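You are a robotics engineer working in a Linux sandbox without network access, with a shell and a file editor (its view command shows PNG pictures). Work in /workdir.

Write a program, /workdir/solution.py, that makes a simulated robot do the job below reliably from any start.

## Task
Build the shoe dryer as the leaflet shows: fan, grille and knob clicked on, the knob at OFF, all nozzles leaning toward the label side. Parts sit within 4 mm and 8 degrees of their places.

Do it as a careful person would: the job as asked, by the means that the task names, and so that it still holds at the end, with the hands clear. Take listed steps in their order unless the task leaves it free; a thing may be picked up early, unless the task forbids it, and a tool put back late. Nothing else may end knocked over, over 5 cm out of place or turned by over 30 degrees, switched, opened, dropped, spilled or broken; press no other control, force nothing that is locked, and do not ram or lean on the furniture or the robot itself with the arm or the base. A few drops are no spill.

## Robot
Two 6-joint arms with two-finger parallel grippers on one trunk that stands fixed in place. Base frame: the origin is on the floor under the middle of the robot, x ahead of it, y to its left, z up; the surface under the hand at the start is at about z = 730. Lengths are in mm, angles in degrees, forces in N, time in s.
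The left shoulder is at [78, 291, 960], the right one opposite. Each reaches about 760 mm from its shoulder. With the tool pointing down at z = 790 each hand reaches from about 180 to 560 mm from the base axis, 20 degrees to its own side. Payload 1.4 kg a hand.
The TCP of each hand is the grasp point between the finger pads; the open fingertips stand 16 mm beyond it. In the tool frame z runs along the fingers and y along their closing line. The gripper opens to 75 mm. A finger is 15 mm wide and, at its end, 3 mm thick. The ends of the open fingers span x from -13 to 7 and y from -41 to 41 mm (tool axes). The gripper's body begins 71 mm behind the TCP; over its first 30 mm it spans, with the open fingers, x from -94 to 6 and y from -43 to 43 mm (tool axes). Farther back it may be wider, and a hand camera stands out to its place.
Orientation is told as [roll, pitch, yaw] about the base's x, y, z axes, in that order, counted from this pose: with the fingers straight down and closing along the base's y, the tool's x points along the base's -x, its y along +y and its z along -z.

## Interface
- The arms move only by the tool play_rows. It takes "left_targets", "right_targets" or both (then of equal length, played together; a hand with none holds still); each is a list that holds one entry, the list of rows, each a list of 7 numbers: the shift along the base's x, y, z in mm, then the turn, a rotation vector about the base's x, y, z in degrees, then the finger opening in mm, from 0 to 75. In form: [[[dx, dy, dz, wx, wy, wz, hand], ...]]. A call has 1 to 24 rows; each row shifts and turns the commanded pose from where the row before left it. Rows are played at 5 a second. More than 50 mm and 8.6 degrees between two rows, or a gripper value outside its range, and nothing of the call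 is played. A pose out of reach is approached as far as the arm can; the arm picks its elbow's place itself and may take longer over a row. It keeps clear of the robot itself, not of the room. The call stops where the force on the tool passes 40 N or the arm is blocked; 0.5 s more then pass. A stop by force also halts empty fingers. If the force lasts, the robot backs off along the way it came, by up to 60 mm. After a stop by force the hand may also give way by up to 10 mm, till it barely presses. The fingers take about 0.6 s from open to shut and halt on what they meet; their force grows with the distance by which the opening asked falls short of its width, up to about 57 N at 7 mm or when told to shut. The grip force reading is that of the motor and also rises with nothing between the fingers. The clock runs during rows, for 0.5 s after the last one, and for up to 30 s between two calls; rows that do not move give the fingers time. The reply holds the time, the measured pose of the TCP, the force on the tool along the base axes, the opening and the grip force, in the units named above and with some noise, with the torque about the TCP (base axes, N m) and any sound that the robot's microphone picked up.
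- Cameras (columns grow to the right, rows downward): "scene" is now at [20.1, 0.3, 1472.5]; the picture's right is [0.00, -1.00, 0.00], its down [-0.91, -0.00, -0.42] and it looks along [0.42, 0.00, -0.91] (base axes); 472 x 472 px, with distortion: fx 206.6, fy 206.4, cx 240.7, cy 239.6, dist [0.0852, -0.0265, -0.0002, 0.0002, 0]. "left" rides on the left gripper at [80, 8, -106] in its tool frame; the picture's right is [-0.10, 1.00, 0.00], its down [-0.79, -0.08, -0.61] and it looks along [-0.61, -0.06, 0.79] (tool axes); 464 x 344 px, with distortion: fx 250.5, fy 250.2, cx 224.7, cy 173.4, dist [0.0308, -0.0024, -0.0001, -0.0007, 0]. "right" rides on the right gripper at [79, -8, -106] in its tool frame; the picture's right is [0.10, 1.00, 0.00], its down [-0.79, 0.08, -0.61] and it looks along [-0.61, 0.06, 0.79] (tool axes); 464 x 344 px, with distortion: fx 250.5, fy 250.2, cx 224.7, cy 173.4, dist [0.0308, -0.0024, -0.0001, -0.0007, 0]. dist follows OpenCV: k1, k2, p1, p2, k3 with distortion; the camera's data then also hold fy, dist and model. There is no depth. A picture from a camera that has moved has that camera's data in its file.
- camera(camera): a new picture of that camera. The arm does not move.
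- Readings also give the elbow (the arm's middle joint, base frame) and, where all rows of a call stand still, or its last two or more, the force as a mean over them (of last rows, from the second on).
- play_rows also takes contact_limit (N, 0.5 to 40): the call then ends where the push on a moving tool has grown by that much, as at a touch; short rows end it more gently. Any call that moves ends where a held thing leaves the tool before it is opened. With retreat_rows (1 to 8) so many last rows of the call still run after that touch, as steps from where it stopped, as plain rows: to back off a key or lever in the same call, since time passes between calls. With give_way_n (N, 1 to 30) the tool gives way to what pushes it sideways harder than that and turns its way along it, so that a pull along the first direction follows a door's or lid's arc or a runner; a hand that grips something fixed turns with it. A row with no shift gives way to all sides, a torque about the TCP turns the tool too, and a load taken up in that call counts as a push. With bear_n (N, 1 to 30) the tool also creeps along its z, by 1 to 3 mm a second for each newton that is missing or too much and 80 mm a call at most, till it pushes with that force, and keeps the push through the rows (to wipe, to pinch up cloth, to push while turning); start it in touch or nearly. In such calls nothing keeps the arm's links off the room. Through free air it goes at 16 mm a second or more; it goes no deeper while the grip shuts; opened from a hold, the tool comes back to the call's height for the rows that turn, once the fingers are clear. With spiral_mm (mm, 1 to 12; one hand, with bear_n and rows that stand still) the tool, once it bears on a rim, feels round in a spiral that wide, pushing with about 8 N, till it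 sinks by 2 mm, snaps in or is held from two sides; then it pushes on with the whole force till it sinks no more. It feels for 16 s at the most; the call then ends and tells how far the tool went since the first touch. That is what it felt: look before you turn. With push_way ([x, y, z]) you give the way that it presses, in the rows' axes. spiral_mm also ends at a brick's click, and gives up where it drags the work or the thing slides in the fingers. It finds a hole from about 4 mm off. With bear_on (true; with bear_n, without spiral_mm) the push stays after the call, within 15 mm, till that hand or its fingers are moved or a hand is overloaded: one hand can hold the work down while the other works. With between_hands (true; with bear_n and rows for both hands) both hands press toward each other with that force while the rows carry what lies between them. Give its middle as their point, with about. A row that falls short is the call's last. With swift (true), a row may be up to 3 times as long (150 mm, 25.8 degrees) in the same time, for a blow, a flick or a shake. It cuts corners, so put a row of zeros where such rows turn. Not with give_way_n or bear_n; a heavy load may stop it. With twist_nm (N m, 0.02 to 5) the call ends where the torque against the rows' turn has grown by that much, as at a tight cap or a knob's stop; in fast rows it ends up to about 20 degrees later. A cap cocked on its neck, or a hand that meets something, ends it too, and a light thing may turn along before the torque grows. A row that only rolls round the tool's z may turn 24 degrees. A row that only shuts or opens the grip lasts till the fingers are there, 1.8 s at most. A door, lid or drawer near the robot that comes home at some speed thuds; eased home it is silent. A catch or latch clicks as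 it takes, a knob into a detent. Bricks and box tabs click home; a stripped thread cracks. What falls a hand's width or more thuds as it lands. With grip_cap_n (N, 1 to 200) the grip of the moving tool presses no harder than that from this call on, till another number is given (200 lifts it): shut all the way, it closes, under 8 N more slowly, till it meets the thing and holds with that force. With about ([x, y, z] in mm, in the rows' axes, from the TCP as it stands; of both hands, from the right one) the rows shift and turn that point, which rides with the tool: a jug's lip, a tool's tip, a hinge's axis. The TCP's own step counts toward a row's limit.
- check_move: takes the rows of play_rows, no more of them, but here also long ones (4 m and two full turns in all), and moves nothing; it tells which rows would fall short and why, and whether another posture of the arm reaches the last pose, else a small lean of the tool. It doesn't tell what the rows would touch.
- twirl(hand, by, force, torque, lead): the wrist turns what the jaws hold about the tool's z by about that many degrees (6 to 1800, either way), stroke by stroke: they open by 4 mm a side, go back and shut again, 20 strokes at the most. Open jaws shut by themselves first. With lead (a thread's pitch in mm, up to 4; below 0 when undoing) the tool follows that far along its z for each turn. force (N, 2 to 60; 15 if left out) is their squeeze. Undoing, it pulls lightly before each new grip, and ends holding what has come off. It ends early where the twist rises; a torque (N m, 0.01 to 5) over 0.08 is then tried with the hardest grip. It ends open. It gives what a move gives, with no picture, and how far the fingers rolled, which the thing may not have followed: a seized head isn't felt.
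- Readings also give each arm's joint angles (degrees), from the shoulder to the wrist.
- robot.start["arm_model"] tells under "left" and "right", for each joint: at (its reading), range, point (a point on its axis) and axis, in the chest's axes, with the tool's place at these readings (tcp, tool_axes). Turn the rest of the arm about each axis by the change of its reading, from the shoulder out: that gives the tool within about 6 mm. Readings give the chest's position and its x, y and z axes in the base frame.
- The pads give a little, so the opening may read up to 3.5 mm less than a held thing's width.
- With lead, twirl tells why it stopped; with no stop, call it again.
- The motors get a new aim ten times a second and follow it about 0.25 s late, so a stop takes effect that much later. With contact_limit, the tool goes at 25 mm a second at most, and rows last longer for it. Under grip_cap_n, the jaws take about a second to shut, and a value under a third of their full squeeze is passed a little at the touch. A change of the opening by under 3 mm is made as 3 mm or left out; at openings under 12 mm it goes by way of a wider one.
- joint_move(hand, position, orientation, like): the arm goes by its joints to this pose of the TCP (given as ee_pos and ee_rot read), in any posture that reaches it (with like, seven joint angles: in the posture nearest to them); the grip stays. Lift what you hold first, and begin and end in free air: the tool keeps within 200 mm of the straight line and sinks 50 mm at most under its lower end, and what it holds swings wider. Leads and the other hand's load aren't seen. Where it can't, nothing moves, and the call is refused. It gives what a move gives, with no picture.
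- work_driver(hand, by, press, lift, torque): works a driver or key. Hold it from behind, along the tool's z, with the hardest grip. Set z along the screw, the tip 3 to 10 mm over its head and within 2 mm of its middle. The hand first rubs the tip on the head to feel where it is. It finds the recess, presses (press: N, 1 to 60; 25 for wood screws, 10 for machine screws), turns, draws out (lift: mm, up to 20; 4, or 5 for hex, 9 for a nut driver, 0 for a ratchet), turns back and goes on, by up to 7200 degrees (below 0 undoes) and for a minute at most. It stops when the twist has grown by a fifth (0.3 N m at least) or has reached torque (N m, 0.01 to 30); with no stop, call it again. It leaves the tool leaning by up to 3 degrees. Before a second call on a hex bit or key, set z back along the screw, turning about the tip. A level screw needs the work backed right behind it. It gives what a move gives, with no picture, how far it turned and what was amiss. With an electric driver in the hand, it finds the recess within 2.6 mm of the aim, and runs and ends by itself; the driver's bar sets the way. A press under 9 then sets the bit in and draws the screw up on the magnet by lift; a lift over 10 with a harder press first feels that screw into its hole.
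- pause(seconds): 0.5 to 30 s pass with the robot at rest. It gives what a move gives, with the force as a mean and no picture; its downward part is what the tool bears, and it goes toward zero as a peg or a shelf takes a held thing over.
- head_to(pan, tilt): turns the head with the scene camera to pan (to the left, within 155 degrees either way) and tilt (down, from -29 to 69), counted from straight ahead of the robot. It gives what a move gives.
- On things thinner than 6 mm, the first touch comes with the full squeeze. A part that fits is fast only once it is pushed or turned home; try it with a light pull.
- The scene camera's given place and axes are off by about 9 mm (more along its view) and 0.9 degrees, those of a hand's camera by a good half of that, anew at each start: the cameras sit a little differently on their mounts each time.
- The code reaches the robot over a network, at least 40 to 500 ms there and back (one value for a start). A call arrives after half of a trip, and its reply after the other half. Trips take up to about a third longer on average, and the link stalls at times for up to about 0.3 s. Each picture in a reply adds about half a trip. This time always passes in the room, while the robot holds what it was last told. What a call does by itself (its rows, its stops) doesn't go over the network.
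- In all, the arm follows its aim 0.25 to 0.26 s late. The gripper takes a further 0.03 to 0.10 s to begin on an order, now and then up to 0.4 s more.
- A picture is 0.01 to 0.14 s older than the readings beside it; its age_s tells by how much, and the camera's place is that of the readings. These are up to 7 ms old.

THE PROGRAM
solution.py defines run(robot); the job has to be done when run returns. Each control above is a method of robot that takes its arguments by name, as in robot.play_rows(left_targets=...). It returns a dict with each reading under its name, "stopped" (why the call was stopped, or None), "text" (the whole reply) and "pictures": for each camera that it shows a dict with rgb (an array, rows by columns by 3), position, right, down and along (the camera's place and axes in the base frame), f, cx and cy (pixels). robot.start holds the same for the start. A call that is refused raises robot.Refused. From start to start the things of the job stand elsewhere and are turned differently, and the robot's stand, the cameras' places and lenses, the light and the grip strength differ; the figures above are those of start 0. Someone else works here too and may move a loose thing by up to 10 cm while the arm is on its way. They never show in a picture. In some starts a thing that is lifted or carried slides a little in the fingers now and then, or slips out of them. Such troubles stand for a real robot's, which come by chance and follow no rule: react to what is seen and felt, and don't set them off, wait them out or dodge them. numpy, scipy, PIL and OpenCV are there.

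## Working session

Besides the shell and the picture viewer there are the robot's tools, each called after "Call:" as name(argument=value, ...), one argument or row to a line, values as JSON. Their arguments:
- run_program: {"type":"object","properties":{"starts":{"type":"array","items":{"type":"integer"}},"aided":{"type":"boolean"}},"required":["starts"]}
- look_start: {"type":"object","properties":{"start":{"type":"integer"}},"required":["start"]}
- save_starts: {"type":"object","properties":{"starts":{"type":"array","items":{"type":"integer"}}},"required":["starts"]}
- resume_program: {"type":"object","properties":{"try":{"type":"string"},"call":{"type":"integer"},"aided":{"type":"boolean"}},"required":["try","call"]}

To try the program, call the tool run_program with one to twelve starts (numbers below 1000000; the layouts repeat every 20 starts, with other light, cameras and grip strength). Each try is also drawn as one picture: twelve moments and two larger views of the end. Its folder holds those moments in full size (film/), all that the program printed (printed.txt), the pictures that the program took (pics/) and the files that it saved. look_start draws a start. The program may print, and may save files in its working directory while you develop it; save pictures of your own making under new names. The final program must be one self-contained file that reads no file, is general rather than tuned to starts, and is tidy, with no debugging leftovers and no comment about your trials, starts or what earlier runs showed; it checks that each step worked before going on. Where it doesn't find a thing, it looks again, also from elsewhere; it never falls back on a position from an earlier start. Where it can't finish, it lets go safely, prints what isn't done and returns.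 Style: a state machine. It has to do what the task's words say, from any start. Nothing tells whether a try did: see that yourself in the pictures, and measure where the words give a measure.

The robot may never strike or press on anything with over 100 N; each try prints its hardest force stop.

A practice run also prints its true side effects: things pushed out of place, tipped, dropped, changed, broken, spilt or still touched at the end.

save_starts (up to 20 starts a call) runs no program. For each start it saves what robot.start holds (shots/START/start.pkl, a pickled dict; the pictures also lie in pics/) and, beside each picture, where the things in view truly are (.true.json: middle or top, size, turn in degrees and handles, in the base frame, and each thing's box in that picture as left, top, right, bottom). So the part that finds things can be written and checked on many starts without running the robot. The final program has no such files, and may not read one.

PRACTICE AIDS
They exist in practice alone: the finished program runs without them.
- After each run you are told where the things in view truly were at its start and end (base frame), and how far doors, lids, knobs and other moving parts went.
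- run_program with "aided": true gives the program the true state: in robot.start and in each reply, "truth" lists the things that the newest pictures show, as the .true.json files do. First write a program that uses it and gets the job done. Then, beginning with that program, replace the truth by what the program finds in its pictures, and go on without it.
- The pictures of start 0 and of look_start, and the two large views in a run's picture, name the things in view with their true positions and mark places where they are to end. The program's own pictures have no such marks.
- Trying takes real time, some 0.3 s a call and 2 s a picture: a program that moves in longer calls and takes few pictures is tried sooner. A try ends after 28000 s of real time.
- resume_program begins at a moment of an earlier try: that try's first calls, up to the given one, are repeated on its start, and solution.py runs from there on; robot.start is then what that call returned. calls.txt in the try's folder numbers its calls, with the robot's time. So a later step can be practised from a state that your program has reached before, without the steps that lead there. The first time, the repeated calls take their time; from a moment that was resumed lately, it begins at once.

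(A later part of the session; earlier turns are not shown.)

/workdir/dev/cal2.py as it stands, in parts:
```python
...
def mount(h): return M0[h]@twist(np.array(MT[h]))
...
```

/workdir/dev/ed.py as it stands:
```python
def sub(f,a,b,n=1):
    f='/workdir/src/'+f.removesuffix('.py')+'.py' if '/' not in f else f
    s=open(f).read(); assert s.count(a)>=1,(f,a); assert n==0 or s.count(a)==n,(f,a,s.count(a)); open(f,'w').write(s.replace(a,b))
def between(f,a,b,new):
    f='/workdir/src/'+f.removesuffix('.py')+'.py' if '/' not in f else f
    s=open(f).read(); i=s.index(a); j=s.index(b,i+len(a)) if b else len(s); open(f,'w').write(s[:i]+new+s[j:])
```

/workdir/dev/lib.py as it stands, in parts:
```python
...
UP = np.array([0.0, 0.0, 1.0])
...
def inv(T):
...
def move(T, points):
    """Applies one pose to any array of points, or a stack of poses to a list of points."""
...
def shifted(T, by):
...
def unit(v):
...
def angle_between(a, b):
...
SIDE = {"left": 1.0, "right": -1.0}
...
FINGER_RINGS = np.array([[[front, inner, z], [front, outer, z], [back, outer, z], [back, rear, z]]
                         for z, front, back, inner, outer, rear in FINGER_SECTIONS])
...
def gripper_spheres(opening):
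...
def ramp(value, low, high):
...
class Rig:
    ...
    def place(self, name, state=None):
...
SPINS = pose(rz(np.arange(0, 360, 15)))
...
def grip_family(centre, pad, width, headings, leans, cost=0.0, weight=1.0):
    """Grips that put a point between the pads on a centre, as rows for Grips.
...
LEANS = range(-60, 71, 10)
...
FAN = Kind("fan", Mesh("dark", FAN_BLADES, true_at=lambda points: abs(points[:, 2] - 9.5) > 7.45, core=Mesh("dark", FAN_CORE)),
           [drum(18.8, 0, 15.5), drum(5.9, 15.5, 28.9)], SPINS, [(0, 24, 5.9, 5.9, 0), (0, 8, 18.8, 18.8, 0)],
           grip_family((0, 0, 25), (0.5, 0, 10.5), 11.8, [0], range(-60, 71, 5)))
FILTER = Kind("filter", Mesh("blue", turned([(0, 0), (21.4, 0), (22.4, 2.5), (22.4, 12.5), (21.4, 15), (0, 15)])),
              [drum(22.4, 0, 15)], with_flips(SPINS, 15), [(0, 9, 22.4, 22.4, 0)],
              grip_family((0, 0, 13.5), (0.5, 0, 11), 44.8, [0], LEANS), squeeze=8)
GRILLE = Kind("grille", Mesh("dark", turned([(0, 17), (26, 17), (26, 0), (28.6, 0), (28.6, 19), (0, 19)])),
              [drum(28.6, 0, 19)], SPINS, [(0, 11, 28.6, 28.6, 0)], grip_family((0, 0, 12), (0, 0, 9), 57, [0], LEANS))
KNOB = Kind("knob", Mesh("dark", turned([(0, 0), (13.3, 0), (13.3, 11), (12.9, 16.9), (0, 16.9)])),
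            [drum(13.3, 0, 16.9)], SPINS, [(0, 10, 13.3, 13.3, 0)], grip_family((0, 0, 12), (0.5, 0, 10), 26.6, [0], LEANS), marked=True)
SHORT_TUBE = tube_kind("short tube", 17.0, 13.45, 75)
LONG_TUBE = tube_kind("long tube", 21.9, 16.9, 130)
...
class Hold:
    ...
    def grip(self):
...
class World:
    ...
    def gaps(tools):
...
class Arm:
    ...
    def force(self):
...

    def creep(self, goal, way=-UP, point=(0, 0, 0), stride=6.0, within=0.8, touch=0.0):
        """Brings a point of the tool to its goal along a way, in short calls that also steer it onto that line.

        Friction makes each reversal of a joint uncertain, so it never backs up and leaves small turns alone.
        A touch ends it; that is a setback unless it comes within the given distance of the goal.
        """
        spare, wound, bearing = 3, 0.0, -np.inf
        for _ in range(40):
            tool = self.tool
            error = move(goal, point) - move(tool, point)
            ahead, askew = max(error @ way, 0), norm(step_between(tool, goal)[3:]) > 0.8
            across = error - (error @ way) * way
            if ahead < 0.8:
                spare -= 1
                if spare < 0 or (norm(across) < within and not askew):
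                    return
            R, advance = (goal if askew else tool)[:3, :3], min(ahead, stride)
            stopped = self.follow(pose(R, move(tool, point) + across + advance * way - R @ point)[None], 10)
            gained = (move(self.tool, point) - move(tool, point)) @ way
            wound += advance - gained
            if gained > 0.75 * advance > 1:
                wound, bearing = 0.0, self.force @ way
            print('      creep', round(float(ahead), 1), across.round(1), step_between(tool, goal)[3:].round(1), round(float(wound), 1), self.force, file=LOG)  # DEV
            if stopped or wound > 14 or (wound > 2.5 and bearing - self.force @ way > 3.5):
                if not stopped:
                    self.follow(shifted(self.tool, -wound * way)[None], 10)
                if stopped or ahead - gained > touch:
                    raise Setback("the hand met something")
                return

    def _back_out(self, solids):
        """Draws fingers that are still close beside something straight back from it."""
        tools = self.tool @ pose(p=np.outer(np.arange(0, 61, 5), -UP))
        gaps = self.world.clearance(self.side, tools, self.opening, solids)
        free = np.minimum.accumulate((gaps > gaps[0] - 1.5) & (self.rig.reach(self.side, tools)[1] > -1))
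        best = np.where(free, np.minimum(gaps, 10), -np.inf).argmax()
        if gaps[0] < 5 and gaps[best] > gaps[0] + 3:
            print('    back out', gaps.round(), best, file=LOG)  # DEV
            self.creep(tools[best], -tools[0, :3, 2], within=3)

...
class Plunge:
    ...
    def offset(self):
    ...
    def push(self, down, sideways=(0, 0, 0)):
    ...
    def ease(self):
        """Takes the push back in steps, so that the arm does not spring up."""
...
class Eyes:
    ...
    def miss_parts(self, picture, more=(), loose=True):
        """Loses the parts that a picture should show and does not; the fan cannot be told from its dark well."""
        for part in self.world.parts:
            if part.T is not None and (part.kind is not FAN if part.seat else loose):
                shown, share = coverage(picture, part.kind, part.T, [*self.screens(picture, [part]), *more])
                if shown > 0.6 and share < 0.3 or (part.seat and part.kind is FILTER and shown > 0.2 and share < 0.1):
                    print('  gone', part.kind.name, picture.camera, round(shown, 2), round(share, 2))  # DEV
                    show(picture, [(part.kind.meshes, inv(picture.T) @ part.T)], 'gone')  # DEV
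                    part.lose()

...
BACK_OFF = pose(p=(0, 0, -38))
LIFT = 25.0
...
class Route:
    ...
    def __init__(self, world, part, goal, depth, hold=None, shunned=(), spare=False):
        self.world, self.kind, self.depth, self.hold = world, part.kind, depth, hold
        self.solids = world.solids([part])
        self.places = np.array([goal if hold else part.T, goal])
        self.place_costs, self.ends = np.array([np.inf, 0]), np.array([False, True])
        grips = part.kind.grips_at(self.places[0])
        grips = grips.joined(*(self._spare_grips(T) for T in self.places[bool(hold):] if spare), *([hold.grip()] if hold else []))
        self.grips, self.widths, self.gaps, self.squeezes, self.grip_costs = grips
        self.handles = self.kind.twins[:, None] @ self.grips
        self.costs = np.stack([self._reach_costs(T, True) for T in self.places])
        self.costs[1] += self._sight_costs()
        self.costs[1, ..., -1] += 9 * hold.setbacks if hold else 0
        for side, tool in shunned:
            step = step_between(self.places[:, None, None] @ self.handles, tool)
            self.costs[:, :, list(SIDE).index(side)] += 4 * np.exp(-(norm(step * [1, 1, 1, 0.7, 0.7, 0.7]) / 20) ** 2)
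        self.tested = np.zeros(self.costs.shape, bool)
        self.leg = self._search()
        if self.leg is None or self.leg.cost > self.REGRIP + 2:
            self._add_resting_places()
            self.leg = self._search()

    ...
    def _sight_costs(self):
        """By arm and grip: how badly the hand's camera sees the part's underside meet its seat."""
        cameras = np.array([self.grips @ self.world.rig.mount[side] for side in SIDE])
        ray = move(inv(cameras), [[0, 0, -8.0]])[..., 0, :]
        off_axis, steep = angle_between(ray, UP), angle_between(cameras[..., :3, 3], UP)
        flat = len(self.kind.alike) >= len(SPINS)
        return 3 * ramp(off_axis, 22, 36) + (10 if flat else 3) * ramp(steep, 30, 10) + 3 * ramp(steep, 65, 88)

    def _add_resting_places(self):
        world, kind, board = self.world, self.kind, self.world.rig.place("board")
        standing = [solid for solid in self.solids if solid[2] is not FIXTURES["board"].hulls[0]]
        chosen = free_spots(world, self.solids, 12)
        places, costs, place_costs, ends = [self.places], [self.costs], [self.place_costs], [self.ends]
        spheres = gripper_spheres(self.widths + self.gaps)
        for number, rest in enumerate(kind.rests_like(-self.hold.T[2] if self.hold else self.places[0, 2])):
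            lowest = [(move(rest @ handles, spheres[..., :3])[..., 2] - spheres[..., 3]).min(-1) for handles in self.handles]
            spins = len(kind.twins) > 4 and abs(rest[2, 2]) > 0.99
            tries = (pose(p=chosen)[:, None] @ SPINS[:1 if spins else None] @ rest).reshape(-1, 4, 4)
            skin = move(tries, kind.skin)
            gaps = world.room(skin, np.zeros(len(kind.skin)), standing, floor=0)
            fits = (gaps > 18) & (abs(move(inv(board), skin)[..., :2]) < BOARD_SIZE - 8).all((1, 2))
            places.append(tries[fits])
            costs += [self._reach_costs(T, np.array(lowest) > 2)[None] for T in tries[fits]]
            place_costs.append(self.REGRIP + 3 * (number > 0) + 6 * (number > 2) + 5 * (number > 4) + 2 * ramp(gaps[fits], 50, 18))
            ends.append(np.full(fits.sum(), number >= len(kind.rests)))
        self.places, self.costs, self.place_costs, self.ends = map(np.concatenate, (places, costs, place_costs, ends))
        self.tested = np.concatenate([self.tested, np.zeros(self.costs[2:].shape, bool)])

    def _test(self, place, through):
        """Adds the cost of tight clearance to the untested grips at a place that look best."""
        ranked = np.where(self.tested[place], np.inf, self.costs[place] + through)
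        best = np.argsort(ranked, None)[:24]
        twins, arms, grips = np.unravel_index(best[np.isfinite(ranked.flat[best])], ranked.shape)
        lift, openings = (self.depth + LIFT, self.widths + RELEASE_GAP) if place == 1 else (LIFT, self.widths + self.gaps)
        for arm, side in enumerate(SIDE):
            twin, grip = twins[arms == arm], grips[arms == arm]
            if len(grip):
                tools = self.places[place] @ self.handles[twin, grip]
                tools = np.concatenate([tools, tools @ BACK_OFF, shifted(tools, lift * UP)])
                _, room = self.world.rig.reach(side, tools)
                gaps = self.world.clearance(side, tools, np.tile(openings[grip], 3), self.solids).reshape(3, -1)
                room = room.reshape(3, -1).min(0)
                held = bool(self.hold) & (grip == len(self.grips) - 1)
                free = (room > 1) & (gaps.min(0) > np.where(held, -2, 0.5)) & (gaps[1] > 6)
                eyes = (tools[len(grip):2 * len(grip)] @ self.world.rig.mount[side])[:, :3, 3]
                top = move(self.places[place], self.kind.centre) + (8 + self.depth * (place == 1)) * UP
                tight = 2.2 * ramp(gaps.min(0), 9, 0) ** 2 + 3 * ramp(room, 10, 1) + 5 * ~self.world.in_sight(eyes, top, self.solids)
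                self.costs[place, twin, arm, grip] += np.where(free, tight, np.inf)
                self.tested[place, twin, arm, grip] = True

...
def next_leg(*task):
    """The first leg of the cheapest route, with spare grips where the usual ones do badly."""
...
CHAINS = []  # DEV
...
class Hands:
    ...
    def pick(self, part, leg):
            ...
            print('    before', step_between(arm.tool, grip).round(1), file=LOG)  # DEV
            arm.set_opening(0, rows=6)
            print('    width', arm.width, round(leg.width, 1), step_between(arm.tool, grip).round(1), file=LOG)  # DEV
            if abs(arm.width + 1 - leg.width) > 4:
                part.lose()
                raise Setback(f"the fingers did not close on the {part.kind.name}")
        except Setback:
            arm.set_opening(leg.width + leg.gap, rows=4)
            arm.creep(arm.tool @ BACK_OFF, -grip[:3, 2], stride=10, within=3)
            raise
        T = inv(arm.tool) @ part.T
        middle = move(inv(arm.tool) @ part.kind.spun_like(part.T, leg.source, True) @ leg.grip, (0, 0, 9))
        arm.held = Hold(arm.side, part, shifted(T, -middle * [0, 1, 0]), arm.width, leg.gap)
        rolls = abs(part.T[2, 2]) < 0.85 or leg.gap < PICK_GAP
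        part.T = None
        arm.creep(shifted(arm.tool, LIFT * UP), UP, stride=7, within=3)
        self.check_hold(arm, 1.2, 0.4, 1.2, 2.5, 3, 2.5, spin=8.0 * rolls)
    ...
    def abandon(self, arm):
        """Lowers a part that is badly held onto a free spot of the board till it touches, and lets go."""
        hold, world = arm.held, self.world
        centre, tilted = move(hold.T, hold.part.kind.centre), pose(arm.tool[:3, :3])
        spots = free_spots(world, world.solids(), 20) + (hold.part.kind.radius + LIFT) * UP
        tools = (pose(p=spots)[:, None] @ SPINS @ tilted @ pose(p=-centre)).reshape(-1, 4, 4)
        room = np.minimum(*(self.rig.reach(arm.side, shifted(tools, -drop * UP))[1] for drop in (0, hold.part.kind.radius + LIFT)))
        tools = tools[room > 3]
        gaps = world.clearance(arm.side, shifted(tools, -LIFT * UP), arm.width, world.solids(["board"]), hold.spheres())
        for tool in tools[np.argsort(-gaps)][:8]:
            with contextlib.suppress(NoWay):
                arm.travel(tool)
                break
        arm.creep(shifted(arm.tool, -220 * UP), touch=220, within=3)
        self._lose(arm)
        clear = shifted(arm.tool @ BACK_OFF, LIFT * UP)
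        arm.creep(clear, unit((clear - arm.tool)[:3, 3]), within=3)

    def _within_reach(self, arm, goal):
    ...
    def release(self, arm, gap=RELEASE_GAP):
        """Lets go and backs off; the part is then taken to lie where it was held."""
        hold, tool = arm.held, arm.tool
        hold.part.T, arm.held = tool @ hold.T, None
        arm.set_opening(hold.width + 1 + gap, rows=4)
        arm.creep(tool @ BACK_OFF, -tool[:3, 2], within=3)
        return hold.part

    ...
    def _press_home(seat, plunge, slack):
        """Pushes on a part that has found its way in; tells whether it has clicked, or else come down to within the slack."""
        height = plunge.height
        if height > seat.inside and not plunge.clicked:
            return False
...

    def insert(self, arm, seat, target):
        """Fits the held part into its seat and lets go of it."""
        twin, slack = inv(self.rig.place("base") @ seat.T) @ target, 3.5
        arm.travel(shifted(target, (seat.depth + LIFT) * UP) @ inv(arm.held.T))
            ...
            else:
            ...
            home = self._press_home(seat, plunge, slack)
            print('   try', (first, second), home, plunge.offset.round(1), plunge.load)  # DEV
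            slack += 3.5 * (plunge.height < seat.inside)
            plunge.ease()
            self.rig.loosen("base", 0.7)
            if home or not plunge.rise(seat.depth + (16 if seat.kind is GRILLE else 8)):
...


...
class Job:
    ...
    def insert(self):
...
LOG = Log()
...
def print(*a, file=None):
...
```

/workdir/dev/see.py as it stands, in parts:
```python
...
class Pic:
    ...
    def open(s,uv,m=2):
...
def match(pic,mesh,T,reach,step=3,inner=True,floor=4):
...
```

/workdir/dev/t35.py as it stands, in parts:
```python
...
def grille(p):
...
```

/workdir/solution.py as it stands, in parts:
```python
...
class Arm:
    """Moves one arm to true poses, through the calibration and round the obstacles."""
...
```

```bash
cd /workdir/dev; cp -r ../src /tmp/src_049; cat > /tmp/e1.py <<'E'
from ed import *
# retreats
sub('h_arm','stride=6.0, within=0.8, touch=0.0):','stride=6.0, within=0.8, touch=0.0, give=14.0):')
sub('h_arm','if stopped or wound > 14 or','if stopped or wound > give or')
sub('h_arm','''    def _back_out(self, solids):''','''    def retreat(self, goal, stride=6.0):
        """Draws open fingers straight toward a pose, as far as they go. After a push the joints are slow to turn round."""
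        with contextlib.suppress(Setback):
            self.creep(goal, unit((goal - self.tool)[:3, 3]), stride=stride, within=3, give=26)

    def _back_out(self, solids):''')
sub('h_arm','self.creep(tools[best], -tools[0, :3, 2], within=3)','self.retreat(tools[best])')
sub('k_hands','arm.creep(arm.tool @ BACK_OFF, -grip[:3, 2], stride=10, within=3)','arm.retreat(arm.tool @ BACK_OFF, stride=10)')
sub('k_hands','''        clear = shifted(arm.tool @ BACK_OFF, LIFT * UP)
        arm.creep(clear, unit((clear - arm.tool)[:3, 3]), within=3)
''','''        arm.retreat(shifted(arm.tool @ BACK_OFF, LIFT * UP))
''')
sub('k_hands','arm.creep(tool @ BACK_OFF, -tool[:3, 2], within=3)','arm.retreat(tool @ BACK_OFF)')
# home is judged unloaded
between('k_hands','''        """Pushes on a part that has found its way in;''','    def insert(','''        """Pushes on a part that has found its way in, and eases off; tells whether it has clicked, or else stays down within the slack."""
        entered = plunge.height < seat.inside or plunge.clicked
        for load in () if not entered or seat.kind is FILTER else range(9, 34, 4) if seat.clicks else (8, 11, 14, 18):
            if plunge.clicked or plunge.push(load) or plunge.arm.force[2] > 33:
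                break
            if not seat.clicks and load > 10 and plunge.height + 0.14 * (load - 5) < 1.5:
                break
        print('   pressed', plunge.offset.round(1), plunge.load, file=LOG)  # DEV
        plunge.ease()
        return plunge.clicked if seat.clicks else entered and plunge.height < min(slack, seat.inside + 1.4)

''')
sub('k_hands','twin, slack = inv(self.rig.place("base") @ seat.T) @ target, 3.5','twin, slack = inv(self.rig.place("base") @ seat.T) @ target, 3.8')
sub('k_hands','''            slack += 3.5 * (plunge.height < seat.inside)
            plunge.ease()
''','''            slack += 3.5 * (plunge.height < seat.inside)
''')
sub('k_hands',"plunge.offset.round(1), plunge.load)  # DEV\n            slack","plunge.offset.round(1))  # DEV\n            slack")
# the filter may be hidden under a lost grille
sub('i_eyes','''        """Loses the parts that a picture should show and does not; the fan cannot be told from its dark well."""
        for part in self.world.parts:
            if part.T is not None and (part.kind is not FAN if part.seat else loose):
''','''        """Loses the parts that a picture should show and does not.

        The fan cannot be told from its dark well, and a lost grille may be covering the filter.
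        """
        held = [arm.held.part for arm in self.arms.values() if arm.held]
        covered = any(part.kind is GRILLE and part.T is None and part not in held for part in self.world.parts)
        for part in self.world.parts:
            if part.T is not None and (part.kind not in (FAN, covered and FILTER) if part.seat else loose):
''')
# caps can be held higher up
sub('f_parts','''[(0, 11, 28.6, 28.6, 0)], grip_family((0, 0, 12), (0, 0, 9), 57, [0], LEANS))''','''[(0, 11, 28.6, 28.6, 0)],
              [grip for z, cost in ((12, 0), (14.5, 0.6)) for grip in grip_family((0, 0, z), (0, 0, 9), 57, [0], LEANS, cost)])''')
sub('f_parts','''[(0, 10, 13.3, 13.3, 0)], grip_family((0, 0, 12), (0.5, 0, 10), 26.6, [0], LEANS), marked=True)''','''[(0, 10, 13.3, 13.3, 0)],
            [grip for z, cost in ((12, 0), (14, 0.6)) for grip in grip_family((0, 0, z), (0.5, 0, 10), 26.6, [0], LEANS, cost)], marked=True)''')
# planning
sub('j_plan','''        self.handles = self.kind.twins[:, None] @ self.grips
''','''        self.handles = self.kind.twins[:, None] @ self.grips
        self.held = bool(hold) & (np.arange(len(self.grips)) == len(self.grips) - 1)
''')
sub('j_plan','''        self.costs[1] += self._sight_costs()
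        self.costs[1, ..., -1] += 9 * hold.setbacks if hold else 0
''','''        self.costs[1] += self._sight_costs() + self._fingertip_costs() + (9 * hold.setbacks * self.held if hold else 0)
''')
between('j_plan','''        """By arm and grip: how badly''','    def _add_resting_places','''        """By twin, arm and grip: how badly the hand's camera sees the part's underside meet its seat."""
        cameras = np.stack([self.handles @ self.world.rig.mount[side] for side in SIDE], 1)
        ray = move(inv(cameras), [[0, 0, -8.0]])[..., 0, :]
        off_axis, steep = angle_between(ray, UP), angle_between(cameras[..., :3, 3], UP)
        flat = len(self.kind.alike) >= len(SPINS)
        return (3 * ramp(off_axis, 22, 36) + 7 * ramp(off_axis, 33, 42)
                + (10 if flat else 3) * ramp(steep, 30, 10) + 3 * ramp(steep, 65, 88))

    def _fingertip_costs(self):
        """By grip: a cap does not click if the fingertips come down on the base first."""
        tips = move(self.grips, FINGER_RINGS[-2:].reshape(-1, 3))[..., 2].min(-1)
        return 14 * ramp(tips, 4, 0.5) * (self.kind in (KNOB, GRILLE))

''')
sub('j_plan','np.array(lowest) > 2)[None]','np.array(lowest) > np.where(self.held, -2, 2))[None]')
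sub('j_plan','''                held = bool(self.hold) & (grip == len(self.grips) - 1)
                free = (room > 1) & (gaps.min(0) > np.where(held, -2, 0.5))''','''                free = (room > 1) & (gaps.min(0) > np.where(self.held[grip], -2, 0.5))''')
E
PYTHONPATH=. python3 /tmp/e1.py; cd ..; python3 build.py dev; cd dev; cat > t82.py <<'E'
import lib,glob,sys,re
from lib import *
for f in sorted(glob.glob('/workdir/runs/049_start*/log.txt')):
    L=open(f).read().split('\n');d=f[:-7]
    for i,l in enumerate(L):
        m=re.match(r'(\d+) INSERT',l)
        if not m: continue
        try: job=lib.load(d+'state%s.pkl'%m[1])
        except Exception as e: continue
        arm=job.busy_arm
        if not arm or job.seat.kind not in (GRILLE,KNOB,LONG_TUBE): continue
        tool=inv(arm.held.T);s=gripper_spheres(arm.width)
        low=(move(tool,s[:,:3])[:,2]-s[:,3]).min();tips=move(tool,FINGER_RINGS[-2:].reshape(-1,3))[:,2].min()
        leg=next_leg(job.world,job.part,job.rig.place('base')@job.seat.T,job.seat.depth,arm.held,[])
        print(d.split('/')[3][:11],job.seat.kind.name,round(low,1),round(tips,1),[(c[0],[x[2] for x in c[1]]) if c else None for c in CHAINS])
E
python3 t82.py
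```

```text
049_start40 grille -1.3 -1.0 [(10.8, [39, 39, 0, 0])]
049_start40 grille -0.9 -0.4 [(10.7, [40, 40, 0, 0])]
049_start40 grille -0.7 -0.4 [(10.7, [40, 40, 0, 0])]
049_start40 grille -0.7 -0.4 [(10.5, [39, 39, 0, 0])]
049_start40 grille -0.8 -0.5 [(10.5, [39, 39, 0, 0])]
049_start40 knob 4.4 4.9 [(0.6, [9, 9])]
049_start40 grille 5.0 5.3 [(0.4, [1, 1])]
049_start40 long tube 68.6 69.0 [(0.1, [20, 20])]
049_start40 long tube 27.4 52.8 [(2.5, [60, 60])]
049_start41 grille 4.8 5.1 [(4.1, [10, 10])]
049_start41 knob 4.2 4.9 [(1.2, [9, 9])]
049_start41 long tube 66.9 67.5 [(0.1, [20, 20])]
049_start41 long tube 71.2 71.7 [(0.6, [21, 21])]
049_start42 knob 1.3 1.7 [(9.5, [1, 1, 0, 0])]
049_start42 grille 5.7 6.1 [(1.0, [1, 1])]
049_start42 long tube 68.0 68.6 [(0.5, [20, 20])]
049_start42 long tube -80.4 13.4 [(9.1, [79, 79, 10, 10])]
049_start42 long tube 43.8 69.8 [(7.2, [61, 61])]
049_start43 grille 4.4 4.8 [(0.6, [20, 20])]
049_start43 knob 3.5 3.9 [(1.3, [22, 22])]
049_start43 long tube 67.0 67.5 [(1.7, [41, 41])]
049_start43 long tube 53.8 54.3 [(1.3, [49, 49])]
049_start48 knob 3.6 4.0 [(1.1, [31, 31])]
049_start48 grille 5.4 5.9 [(0.6, [1, 1])]
049_start48 long tube 68.5 69.1 [(1.9, [41, 41])]
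049_start48 long tube 72.6 73.0 [(2.1, [39, 39])]
049_start76 grille 1.5 2.3 [(10.6, [31, 31, 10, 10])]
```

```bash
cd /workdir/dev; cat > /tmp/e1.py <<'E'
from ed import *
sub('i_eyes','''        for part in self.world.parts:
            if part.T is not None and (part.kind not in (FAN, covered and FILTER) if part.seat else loose):
''','''        hidden = (FAN, FILTER) if covered else (FAN,)
        for part in self.world.parts:
            if part.T is not None and (part.kind not in hidden if part.seat else loose):
''')
E
PYTHONPATH=. python3 /tmp/e1.py; cd ..; python3 build.py dev; cd dev; nproc; for s in 0 1 2 3 4 5 6 7 8 9 10 11 12 13 14 15 16 17 18 19; do echo $s; done | OMP_NUM_THREADS=1 xargs -P 4 -I{} sh -c 'python3 t22.py {} > /tmp/t22_{}.txt 2>&1'; for s in 0 1 2 3 4 5 6 7 8 9 10 11 12 13 14 15 16 17 18 19; do python3 - <<E
import re
for l in open('/tmp/t22_$s.txt'):
    l=re.sub(r"\[-?\d+\.0, -?\d+\.0, -?\d+\.0\], ","",l.rstrip()).replace("'left'","L").replace("'right'","R")
    print(l[:220])
E
done
```

```text
2
layout 0
   small nozzle 66 [(11.5, [(L, 16), (L, 50), (L, 0), (L, 0)])] 4.7
   large nozzle 62 [(8.9, [(R, 33), (R, 30), (L, 40), (L, 40)])] 2.7
layout 1
   large nozzle 0 [(8.4, [(L, 0), (L, 0), (L, 20), (L, 20)])] 2.6
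layout 2
   fan 29 [(8.4, [(L, 5), (L, 5), (R, 25), (R, 25)])] 2.6
   long tube 90 [(9.0, [(R, 30), (R, 60), (L, 10), (L, 10)])] 1.7
   short tube 90 [(9.9, [(R, 40), (R, 50), (R, 10), (R, 10)])] 4.6
   small nozzle 0 [(8.1, [(R, 0), (R, 0), (L, 30), (L, 30)])] 3.0
   large nozzle 0 [(8.2, [(L, 0), (L, 0), (L, 10), (L, 10)])] 2.6
layout 3
   large nozzle 67 [(10.2, [(R, 43), (R, 20), (R, 40), (R, 40)])] 2.3
layout 4
   large nozzle 0 [(8.7, [(L, 0), (L, 0), (L, 40), (L, 40)])] 2.3
layout 5
   small nozzle 0 [(8.5, [(L, 0), (L, 0), (R, 40), (R, 40)])] 3.0
   small nozzle 76 [(10.2, [(R, 26), (R, 40), (R, 10), (R, 10)])] 3.7
layout 6
   knob 87 [(37.5, [(R, 20), (R, 20), (R, 21), (R, 31)]), (32.2, [(L, 16), (L, 16), (R, 21), (R, 31)])] 66.6
   small nozzle 0 [(8.0, [(R, 10), (R, 10), (L, 30), (L, 30)])] 2.8
   large nozzle 0 [(8.3, [(R, 0), (R, 0), (L, 40), (L, 40)])] 2.4
layout 7
   small nozzle 0 [None, None] 18.6
   large nozzle 64 [None, None] 19.6
layout 8
   fan 0 [(8.2, [(L, 5), (L, 5), (R, 25), (R, 25)])] 1.7
   knob 0 [(9.5, [(R, 0), (R, 0), (R, 30), (R, 30)])] 28.2
   long tube 0 [(14.6, [(L, 80), (L, 80)])] 1.2
   short tube 0 [(8.2, [(L, 30), (L, 30), (R, 40), (R, 40)])] 1.0
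   small nozzle 0 [(21.8, [(L, 20), (L, 40)]), (14.3, [(L, 0), (L, 0), (R, 63), (R, 63)])] 22.1
   large nozzle 0 [(8.8, [(L, 20), (L, 20), (R, 40), (R, 40)])] 2.0
   large nozzle 0 [(21.5, [(R, 0), (R, 50)]), (15.2, [(R, 10), (R, 10), (R, 63), (R, 63)])] 19.8
layout 9
   short tube 90 [None, (26.9, [(R, 39), (R, 55), (R, 10), (R, 10)])] 16.9
   small nozzle 0 [(8.3, [(L, 0), (L, 0), (L, 10), (L, 10)])] 2.7
layout 10
   large nozzle 0 [(9.5, [(L, 10), (L, 10), (L, 40), (L, 40)])] 2.5
   large nozzle 128 [(36.9, [(R, 3), (R, 3), (R, 47), (R, 55)]), (29.6, [(R, 48), (R, 54)])] 22.2
layout 11
   small nozzle 66 [(10.4, [(R, 16), (R, 50), (R, 0), (R, 0)])] 4.4
   large nozzle 62 [(11.0, [(R, 13), (R, 50), (L, 50), (L, 50)])] 2.5
   large nozzle 0 [(8.1, [(L, 0), (L, 0), (R, 30), (R, 30)])] 2.5
layout 12
   large nozzle 0 [(8.6, [(L, 0), (L, 0), (R, 40), (R, 40)])] 2.4
layout 13
   long tube 0 [(9.4, [(R, 60), (R, 60)])] 0.8
   short tube 90 [None, (20.4, [(L, 26), (L, 78)])] 11.8
   small nozzle 0 [None, None] 17.6
   large nozzle 70 [None, None] 11.3
   large nozzle 0 [None, (8.7, [(R, 64), (R, 64)])] 11.4
layout 14
   large nozzle 63 [(8.5, [(L, 33), (L, 30), (R, 20), (R, 20)])] 2.5
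layout 15
layout 16
   short tube 90 [(9.9, [(R, 40), (R, 50), (R, 10), (R, 10)])] 5.4
   large nozzle 52 [(9.1, [(L, 43), (L, 20), (L, 20), (L, 20)])] 3.1
   large nozzle 71 [(13.3, [(R, 23), (R, 40), (R, 30), (R, 30)])] 3.2
layout 17
   knob 85 [(21.4, [(R, 10), (R, 40)]), (19.3, [(R, 13), (R, 37)])] 21.6
   short tube 90 [(10.1, [(R, 40), (R, 50), (L, 20), (L, 20)])] 1.7
   small nozzle 66 [(8.0, [(L, 46), (L, 20), (L, 10), (L, 10)])] 3.0
   small nozzle 0 [(8.2, [(R, 0), (R, 0), (R, 20), (R, 20)])] 1.9
   large nozzle 128 [(37.0, [(R, 43), (R, 43), (L, 31), (L, 71)]), (37.0, [(R, 43), (R, 43), (L, 31), (L, 71)])] 12.4
layout 18
   long tube 90 [(10.5, [(L, 40), (L, 50), (R, 30), (R, 30)])] 3.3
   small nozzle 0 [(7.8, [(L, 0), (L, 0), (R, 20), (R, 20)])] 3.1
   small nozzle 0 [(8.3, [(R, 10), (R, 10), (R, 0), (R, 0)])] 2.8
layout 19
   long tube 90 [None, (24.8, [(L, 40), (L, 64)])] 10.3
   small nozzle 0 [(8.3, [(R, 0), (R, 0), (R, 10), (R, 10)])] 2.0
   large nozzle 0 [(9.2, [(R, 10), (R, 10), (R, 40), (R, 40)])] 1.7
   large nozzle 128 [(25.0, [(L, 39), (L, 63)]), (22.3, [(L, 3), (L, 3), (L, 38), (L, 96)])] 12.5
```

```bash
cd /workdir; mv src /tmp/src_new; cp -r /tmp/src_049 src; python3 build.py; cd dev; for s in 7 13; do echo $s; done | OMP_NUM_THREADS=1 xargs -P 2 -I{} sh -c 'python3 t22.py {} > /tmp/t22o_{}.txt 2>&1'; cd ..; rm -r src; mv /tmp/src_new src; python3 build.py dev; cut -c1-200 /tmp/t22o_7.txt /tmp/t22o_13.txt; grep -h "nozzle \[\|tube \[(\|tube \[N" runs/047_start47/log.txt runs/044_start33/log.txt runs/049_start48/log.txt | grep -v seated | cut -c1-200
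```

```text
layout 7
   small nozzle 0 [None, None] 8.9
   large nozzle 64 [None, None] 9.6
layout 13
   short tube 90 [None, (17.4, [('left', [687.0, 271.0, 743.0], 26), ('left', [495.0, 128.0, 784.0], 78)])] 6.2
   small nozzle 0 [None, None] 9.3
   large nozzle 70 [None, None] 7.6
   large nozzle 0 [None, (8.7, [('right', [483.0, -395.0, 730.0], 64), ('right', [580.0, -35.0, 900.0], 64)])] 7.3
    large nozzle [0.91] [407. 225. 756.]
    large nozzle [0.91] [ 496. -494.  780.]
    small nozzle [0.78] [417. 138. 772.]
    small nozzle [0.86] [ 439. -300.  776.]
   long tube [(2.2, [('right', [525.0, -344.0, 741.0], 30), ('right', [583.0, -125.0, 784.0], 30)])]
   long tube [(3.6, [('left', [586.0, 175.0, 741.0], 50), ('left', [582.0, -14.0, 785.0], 50)])]
   short tube [(0.6, [('right', [635.0, -328.0, 740.0], 30), ('right', [497.0, -178.0, 785.0], 30)])]
   short tube [(0.5, [('left', [641.0, 220.0, 740.0], 30), ('left', [496.0, 39.0, 785.0], 30)])]
   small nozzle [(0.2, [('right', [449.0, -300.0, 744.0], 10), ('right', [497.0, -178.0, 846.0], 10)])]
   small nozzle [(8.4, [('left', [407.0, 139.0, 741.0], 0), ('left', [365.0, 25.0, 741.0], 0), ('right', [365.0, 25.0, 741.0], 30), ('right', [497.0, 38.0, 846.0], 30)])]
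   small nozzle [(1.0, [('right', [366.0, 28.0, 740.0], 39), ('right', [497.0, 38.0, 846.0], 40)])]
   large nozzle [(1.5, [('right', [505.0, -480.0, 740.0], 40), ('right', [583.0, -124.0, 901.0], 40)])]
   large nozzle [(11.0, [('left', [449.0, 216.0, 752.0], 54), ('left', [366.0, 10.0, 741.0], 10), ('left', [366.0, 10.0, 741.0], 50), ('left', [581.0, -14.0, 901.0], 50)])]
   large nozzle [(1.8, [('right', [372.0, -52.0, 741.0], 50), ('right', [582.0, -14.0, 901.0], 50)])]
    large nozzle [0.86] [ 498. -382.  780.]
    large nozzle [0.9] [492. 457. 751.]
    small nozzle [0.86] [ 516. -231.  772.]
    small nozzle [0.88] [442. 252. 776.]
   long tube [(1.4, [('left', [550.0, 400.0, 741.0], 30), ('left', [586.0, 75.0, 785.0], 30)])]
   long tube [(4.9, [('right', [586.0, -368.0, 741.0], 60), ('right', [585.0, -34.0, 785.0], 60)])]
   short tube [(4.7, [('left', [668.0, 307.0, 748.0], 31), ('left', [502.0, 129.0, 785.0], 60)])]
   short tube [(0.5, [('right', [637.0, -218.0, 740.0], 30), ('right', [501.0, -86.0, 785.0], 30)])]
   small nozzle [(0.3, [('left', [452.0, 252.0, 745.0], 10), ('left', [501.0, 130.0, 846.0], 10)])]
   small nozzle [(8.5, [('right', [510.0, -240.0, 741.0], 10), ('right', [362.0, -143.0, 741.0], 10), ('right', [362.0, -143.0, 741.0], 10), ('right', [500.0, -87.0, 846.0], 10)])]
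   small nozzle [(0.7, [('right', [362.0, -142.0, 741.0], 11), ('right', [500.0, -86.0, 846.0], 10)])]
   large nozzle [(13.3, [('left', [483.0, 415.0, 752.0], 20), ('left', [366.0, 22.0, 741.0], 50), ('right', [366.0, 22.0, 741.0], 60), ('right', [586.0, 76.0, 901.0], 60)])]
   large nozzle [(4.2, [('right', [364.0, 22.0, 740.0], 59), ('right', [586.0, 76.0, 901.0], 60)])]
   large nozzle [(9.5, [('right', [487.0, -395.0, 741.0], 20), ('right', [366.0, -58.0, 741.0], 20), ('right', [366.0, -58.0, 741.0], 40), ('right', [585.0, -34.0, 901.0], 40)])]
   large nozzle [(1.4, [('right', [367.0, -55.0, 741.0], 41), ('right', [585.0, -34.0, 901.0], 40)])]
    large nozzle [0.91] [445. 253. 780.]
    large nozzle [0.78] [ 479. -371.  780.]
    small nozzle [0.89] [405. 141. 771.]
    small nozzle [0.75] [ 415. -286.  771.]
   short tube [(4.4, [('right', [635.0, -279.0, 740.0], 40), ('right', [652.0, -131.0, 784.0], 40)])]
   long tube [(3.2, [('right', [352.0, -375.0, 740.0], 40), ('right', [601.0, -43.0, 784.0], 40)])]
   long tube [(2.7, [('left', [670.0, 301.0, 731.0], 40), ('left', [491.0, -39.0, 784.0], 40)])]
   short tube [(1.0, [('left', [616.0, 184.0, 740.0], 40), ('left', [435.0, -121.0, 784.0], 40)])]
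   small nozzle [(22.1, [('right', [405.0, -289.0, 740.0], 20), ('right', [368.0, -193.0, 752.0], 40)]), (15.3, [('right', [405.0, -289.0, 740.0], 0), ('right', [358.0, -214.0, 740.0], 0), ('right', [
   small nozzle [(22.0, [('left', [359.0, -215.0, 741.0], 41), ('left', [513.0, 57.0, 752.0], 38)]), (7.6, [('right', [359.0, -215.0, 741.0], 62), ('right', [651.0, -129.0, 845.0], 63)])]
   small nozzle [(1.1, [('left', [395.0, 141.0, 740.0], 40), ('left', [435.0, -122.0, 845.0], 40)])]
   large nozzle [(19.5, [('right', [492.0, -380.0, 740.0], 10), ('right', [367.0, 160.0, 751.0], 53), ('left', [367.0, 160.0, 751.0], 27), ('left', [602.0, -42.0, 900.0], 90)]), (14.9, [('right', [492
   large nozzle [(21.7, [('right', [547.0, -414.0, 741.0], 10), ('right', [387.0, 67.0, 756.0], 56)]), (7.5, [('right', [547.0, -414.0, 741.0], 63), ('right', [601.0, -42.0, 900.0], 63)])]
   large nozzle [(8.8, [('left', [454.0, 240.0, 740.0], 20), ('left', [536.0, 82.0, 740.0], 20), ('right', [536.0, 82.0, 740.0], 40), ('right', [491.0, -39.0, 900.0], 40)])]
   large nozzle [(1.2, [('right', [536.0, 81.0, 742.0], 40), ('right', [492.0, -39.0, 900.0], 40)])]
    large nozzle [0.94] [455.  37. 754.]
   large nozzle [None, (17.5, [('left', [496.0, 50.0, 750.0], 23), ('left', [368.0, 212.0, 740.0], 43), ('right', [368.0, 212.0, 740.0], 40), ('right', [492.0, -39.0, 900.0], 40)])]
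    large nozzle [0.89] [345. 174. 754.]
   large nozzle [(2.7, [('left', [372.0, 208.0, 751.0], 13), ('left', [492.0, -39.0, 900.0], 50)])]
```

```bash
cd /workdir
python3 -c "import ast;ast.parse(open('solution.py').read())"; cat dev/resume.txt dev/experiment.txt
```

```text
(no output)
```

Call:
run_program(
  starts=[60,62,96,46,50,57],
)

```text
start 60: the program ran to its end; ended at 1567 s after 1183 calls; force stops 0; side effects: none; picture: runs/050_start60/film.png
truly, at the start (base frame, mm): white dryer base middle [485.0, 70.0, 775.0], turned -90.0 degrees; blue air filter middle [329.0, 187.0, 747.0], turned 31.0 degrees; short air tube middle [584.0, 349.0, 777.0], turned 21.0 degrees; small orange nozzle middle [466.0, 314.0, 751.0], turned 99.0 degrees; short air tube middle [515.0, -158.0, 777.0], turned -166.0 degrees; small orange nozzle middle [456.0, -195.0, 771.0], turned 33.0 degrees; large orange nozzle middle [405.0, 446.0, 780.0], turned 26.0 degrees; long air tube middle [335.0, -451.0, 747.0], turned 174.0 degrees; large orange nozzle middle [439.0, -402.0, 744.0], turned 0.0 degrees; black fan rotor middle [293.0, 305.0, 754.0], turned 167.0 degrees; grey fan grille middle [261.0, -37.0, 747.0], turned 94.0 degrees; black timer knob middle [333.0, -117.0, 748.0], turned -92.0 degrees; brown work board middle [430.0, 70.0, 744.0], turned -90.0 degrees
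truly, at the end (base frame, mm): white dryer base middle [485.0, 70.0, 775.0], turned -90.0 degrees; blue air filter middle [447.0, 101.0, 807.0], turned 87.0 degrees; short air tube middle [444.0, 179.0, 821.0], turned -90.0 degrees; small orange nozzle middle [434.0, 178.0, 876.0], turned -90.0 degrees; short air tube middle [445.0, -38.0, 821.0], turned -89.0 degrees; small orange nozzle middle [435.0, -38.0, 876.0], turned -90.0 degrees; long air tube middle [529.0, 126.0, 849.0], turned 90.0 degrees; large orange nozzle middle [512.0, 126.0, 940.0], turned -90.0 degrees; long air tube middle [530.0, 14.0, 849.0], turned 90.0 degrees; large orange nozzle middle [513.0, 15.0, 940.0], turned -91.0 degrees; grey fan grille middle [447.0, 102.0, 810.0], turned -138.0 degrees; black timer knob middle [443.0, 26.0, 809.0], turned -91.0 degrees
PICK: the fan is not where it was
INSERT: the base is not where it was

start 62: the program ran to its end; ended at 1691 s after 1255 calls; force stops 1, the hardest at 40 N; side effects: none; picture: runs/050_start62/film.png
truly, at the start (base frame, mm): white dryer base middle [449.0, 84.0, 775.0], turned 73.0 degrees; blue air filter middle [265.0, -126.0, 747.0], turned 61.0 degrees; short air tube middle [447.0, 337.0, 777.0], turned -154.0 degrees; small orange nozzle middle [299.0, 313.0, 771.0], turned -18.0 degrees; short air tube middle [599.0, -188.0, 743.0], turned -99.0 degrees; small orange nozzle middle [405.0, -185.0, 771.0], turned -16.0 degrees; long air tube middle [562.0, 342.0, 795.0], turned -153.0 degrees; large orange nozzle middle [417.0, 432.0, 780.0], turned -105.0 degrees; long air tube middle [327.0, -444.0, 747.0], turned -2.0 degrees; large orange nozzle middle [479.0, -251.0, 780.0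], turned 72.0 degrees; black fan rotor middle [211.0, 104.0, 752.0], turned -7.0 degrees; grey fan grille middle [239.0, 21.0, 749.0], turned 105.0 degrees; black timer knob middle [280.0, -57.0, 748.0], turned -140.0 degrees; brown work board middle [380.0, 70.0, 744.0], turned -90.0 degrees
truly, at the end (base frame, mm): white dryer base middle [449.0, 84.0, 775.0], turned 73.0 degrees; blue air filter middle [476.0, 42.0, 807.0], turned 97.0 degrees; short air tube middle [520.0, 175.0, 821.0], turned -107.0 degrees; small orange nozzle middle [530.0, 173.0, 876.0], turned 73.0 degrees; short air tube middle [455.0, -32.0, 821.0], turned -107.0 degrees; small orange nozzle middle [465.0, -36.0, 876.0], turned 73.0 degrees; long air tube middle [424.0, 150.0, 849.0], turned -106.0 degrees; large orange nozzle middle [439.0, 145.0, 940.0], turned 73.0 degrees; long air tube middle [390.0, 44.0, 849.0], turned 73.0 degrees; large orange nozzle middle [405.0, 39.0, 940.0], turned 72.0 degrees; grey fan grille middle [476.0, 42.0, 810.0], turned -145.0 degrees; black timer knob middle [502.0, 113.0, 809.0], turned 72.0 degrees

start 96: the program ran to its end; ended at 1542 s after 1200 calls; force stops 0; side effects: none; picture: runs/050_start96/film.png
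truly, at the start (base frame, mm): white dryer base middle [435.0, 20.0, 775.0], turned -90.0 degrees; blue air filter middle [211.0, 257.0, 745.0], turned -43.0 degrees; short air tube middle [473.0, 281.0, 777.0], turned 91.0 degrees; small orange nozzle middle [295.0, 198.0, 771.0], turned -52.0 degrees; short air tube middle [598.0, -298.0, 743.0], turned 94.0 degrees; small orange nozzle middle [426.0, -227.0, 771.0], turned -177.0 degrees; long air tube middle [514.0, 400.0, 805.0], turned 11.0 degrees; large orange nozzle middle [314.0, 313.0, 763.0], turned 153.0 degrees; long air tube middle [465.0, -480.0, 746.0], turned -176.0 degrees; large orange nozzle middle [292.0, -285.0, 757.0], turned -36.0 degrees; black fan rotor middle [399.0, 294.0, 754.0], turned -32.0 degrees; grey fan grille middle [210.0, -77.0, 747.0], turned 157.0 degrees; black timer knob middle [252.0, -161.0, 748.0], turned 140.0 degrees; brown work board middle [380.0, 20.0, 744.0], turned -90.0 degrees
truly, at the end (base frame, mm): white dryer base middle [435.0, 20.0, 775.0], turned -90.0 degrees; blue air filter middle [396.0, 52.0, 807.0], turned -92.0 degrees; short air tube middle [396.0, 128.0, 821.0], turned 91.0 degrees; small orange nozzle middle [386.0, 128.0, 876.0], turned -90.0 degrees; short air tube middle [395.0, -87.0, 821.0], turned -90.0 degrees; small orange nozzle middle [385.0, -86.0, 876.0], turned -90.0 degrees; long air tube middle [480.0, 74.0, 849.0], turned -91.0 degrees; large orange nozzle middle [464.0, 75.0, 940.0], turned -91.0 degrees; long air tube middle [481.0, -34.0, 849.0], turned 92.0 degrees; large orange nozzle middle [465.0, -34.0, 940.0], turned -90.0 degrees; grey fan grille middle [397.0, 52.0, 810.0], turned -68.0 degrees; black timer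 knob middle [393.0, -24.0, 809.0], turned -91.0 degrees
INSERT: the base is not where it was

start 46: the program ran to its end; ended at 4837 s after 3559 calls; force stops 1, the hardest at 40 N; side effects: none; picture: runs/050_start46/film.png
truly, at the start (base frame, mm): white dryer base middle [500.0, 74.0, 775.0], turned -92.0 degrees; blue air filter middle [475.0, 296.0, 747.0], turned 138.0 degrees; short air tube middle [551.0, 454.0, 777.0], turned 0.0 degrees; small orange nozzle middle [380.0, 344.0, 771.0], turned 3.0 degrees; short air tube middle [612.0, -292.0, 767.0], turned -31.0 degrees; small orange nozzle middle [477.0, -125.0, 771.0], turned 111.0 degrees; long air tube middle [520.0, 388.0, 805.0], turned 1.0 degrees; large orange nozzle middle [383.0, 472.0, 780.0], turned -25.0 degrees; long air tube middle [533.0, -336.0, 805.0], turned 20.0 degrees; large orange nozzle middle [371.0, -303.0, 780.0], turned 129.0 degrees; black fan rotor middle [457.0, 463.0, 754.0], turned -126.0 degrees; grey fan grille middle [343.0, 27.0, 749.0], turned -92.0 degrees; black timer knob middle [264.0, -34.0, 743.0], turned -108.0 degrees; brown work board middle [445.0, 75.0, 744.0], turned -92.0 degrees
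truly, at the end (base frame, mm): white dryer base middle [500.0, 74.0, 775.0], turned -92.0 degrees; blue air filter middle [463.0, 107.0, 807.0], turned 112.0 degrees; short air tube middle [551.0, 454.0, 777.0], turned 0.0 degrees; small orange nozzle middle [381.0, 344.0, 771.0], turned 3.0 degrees; short air tube middle [612.0, -292.0, 767.0], turned -31.0 degrees; small orange nozzle middle [477.0, -125.0, 771.0], turned 111.0 degrees; long air tube middle [520.0, 388.0, 805.0], turned 1.0 degrees; large orange nozzle middle [343.0, 407.0, 754.0], turned -27.0 degrees; long air tube middle [533.0, -335.0, 805.0], turned 20.0 degrees; large orange nozzle middle [371.0, -302.0, 780.0], turned 129.0 degrees; grey fan grille middle [463.0, 107.0, 810.0], turned 23.0 degrees; black timer knob middle [345.0, 5.0, 749.0], turned 22.0 degrees
PICK: something has been moved
INSERT: the part met something
INSERT: the base is not where it was
INSERT: the knob does not go in
INSERT: the knob does not go in
INSERT: the knob does not go in
INSERT: the knob does not go in
INSERT: the knob does not go in
INSERT: the knob does not go in
INSERT: the knob does not go in
INSERT: the knob does not go in
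INSERT: the knob does not go in
INSERT: the knob does not go in
INSERT: the knob does not go in
INSERT: the knob does not go in
INSERT: the knob does not go in
Not done: a knob is not fitted.
Not done: a long tube is not fitted.
Not done: a long tube is not fitted.
Not done: a short tube is not fitted.
Not done: a short tube is not fitted.
Not done: a small nozzle is not fitted.
Not done: a small nozzle is not fitted.
Not done: a large nozzle is not fitted.
Not done: a large nozzle is not fitted.

start 50: the program ran to its end; ended at 1693 s after 1216 calls; force stops 0; side effects: none; picture: runs/050_start50/film.png
truly, at the start (base frame, mm): white dryer base middle [485.0, -30.0, 775.0], turned -90.0 degrees; blue air filter middle [304.0, 143.0, 747.0], turned 126.0 degrees; short air tube middle [515.0, 224.0, 777.0], turned 49.0 degrees; small orange nozzle middle [378.0, 155.0, 771.0], turned 151.0 degrees; short air tube middle [642.0, -343.0, 746.0], turned -179.0 degrees; small orange nozzle middle [308.0, -266.0, 771.0], turned -147.0 degrees; long air tube middle [543.0, 336.0, 805.0], turned 12.0 degrees; large orange nozzle middle [451.0, 340.0, 780.0], turned 153.0 degrees; long air tube middle [470.0, -297.0, 805.0], turned -169.0 degrees; large orange nozzle middle [345.0, -540.0, 752.0], turned -118.0 degrees; black fan rotor middle [334.0, 47.0, 754.0], turned -134.0 degrees; grey fan grille middle [289.0, -64.0, 749.0], turned 115.0 degrees; black timer knob middle [282.0, -149.0, 748.0], turned 121.0 degrees; brown work board middle [430.0, -30.0, 744.0], turned -90.0 degrees
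truly, at the end (base frame, mm): white dryer base middle [485.0, -30.0, 775.0], turned -90.0 degrees; blue air filter middle [448.0, 2.0, 807.0], turned 91.0 degrees; short air tube middle [446.0, 77.0, 821.0], turned -90.0 degrees; small orange nozzle middle [436.0, 77.0, 876.0], turned -90.0 degrees; short air tube middle [446.0, -138.0, 821.0], turned 91.0 degrees; small orange nozzle middle [436.0, -137.0, 876.0], turned -90.0 degrees; long air tube middle [530.0, 25.0, 849.0], turned 88.0 degrees; large orange nozzle middle [513.0, 24.0, 940.0], turned -90.0 degrees; long air tube middle [530.0, -86.0, 849.0], turned -92.0 degrees; large orange nozzle middle [513.0, -86.0, 940.0], turned -91.0 degrees; grey fan grille middle [447.0, 2.0, 810.0], turned 119.0 degrees; black timer knob middle [443.0, -74.0, 809.0], turned -91.0 degrees
PUT_DOWN: the large nozzle is not where it was

start 57: the program ran to its end; ended at 1739 s after 1157 calls; force stops 0; side effects: none; picture: runs/050_start57/film.png
truly, at the start (base frame, mm): white dryer base middle [535.0, 20.0, 775.0], turned -90.0 degrees; blue air filter middle [356.0, 149.0, 747.0], turned -135.0 degrees; short air tube middle [634.0, 403.0, 777.0], turned 165.0 degrees; small orange nozzle middle [375.0, 255.0, 751.0], turned -72.0 degrees; short air tube middle [706.0, -365.0, 743.0], turned -100.0 degrees; small orange nozzle middle [513.0, -211.0, 771.0], turned 111.0 degrees; long air tube middle [567.0, 394.0, 805.0], turned 178.0 degrees; large orange nozzle middle [386.0, 335.0, 780.0], turned -90.0 degrees; long air tube middle [522.0, -278.0, 805.0], turned 48.0 degrees; large orange nozzle middle [460.0, -501.0, 752.0], turned 118.0 degrees; black fan rotor middle [308.0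, 38.0, 751.0], turned 120.0 degrees; grey fan grille middle [349.0, -81.0, 749.0], turned -90.0 degrees; black timer knob middle [305.0, -165.0, 743.0], turned -95.0 degrees; brown work board middle [480.0, 20.0, 744.0], turned -90.0 degrees
truly, at the end (base frame, mm): white dryer base middle [535.0, 20.0, 775.0], turned -90.0 degrees; blue air filter middle [497.0, 53.0, 807.0], turned -37.0 degrees; short air tube middle [495.0, 129.0, 821.0], turned 92.0 degrees; small orange nozzle middle [484.0, 130.0, 876.0], turned -90.0 degrees; short air tube middle [494.0, -87.0, 821.0], turned -90.0 degrees; small orange nozzle middle [484.0, -87.0, 876.0], turned -90.0 degrees; long air tube middle [579.0, 76.0, 849.0], turned 88.0 degrees; large orange nozzle middle [562.0, 76.0, 940.0], turned -90.0 degrees; long air tube middle [581.0, -34.0, 849.0], turned 90.0 degrees; large orange nozzle middle [565.0, -35.0, 940.0], turned -89.0 degrees; grey fan grille middle [497.0, 52.0, 810.0], turned -67.0 degrees; black timer knob middle [493.0, -24.0, 809.0], turned -91.0 degrees
```

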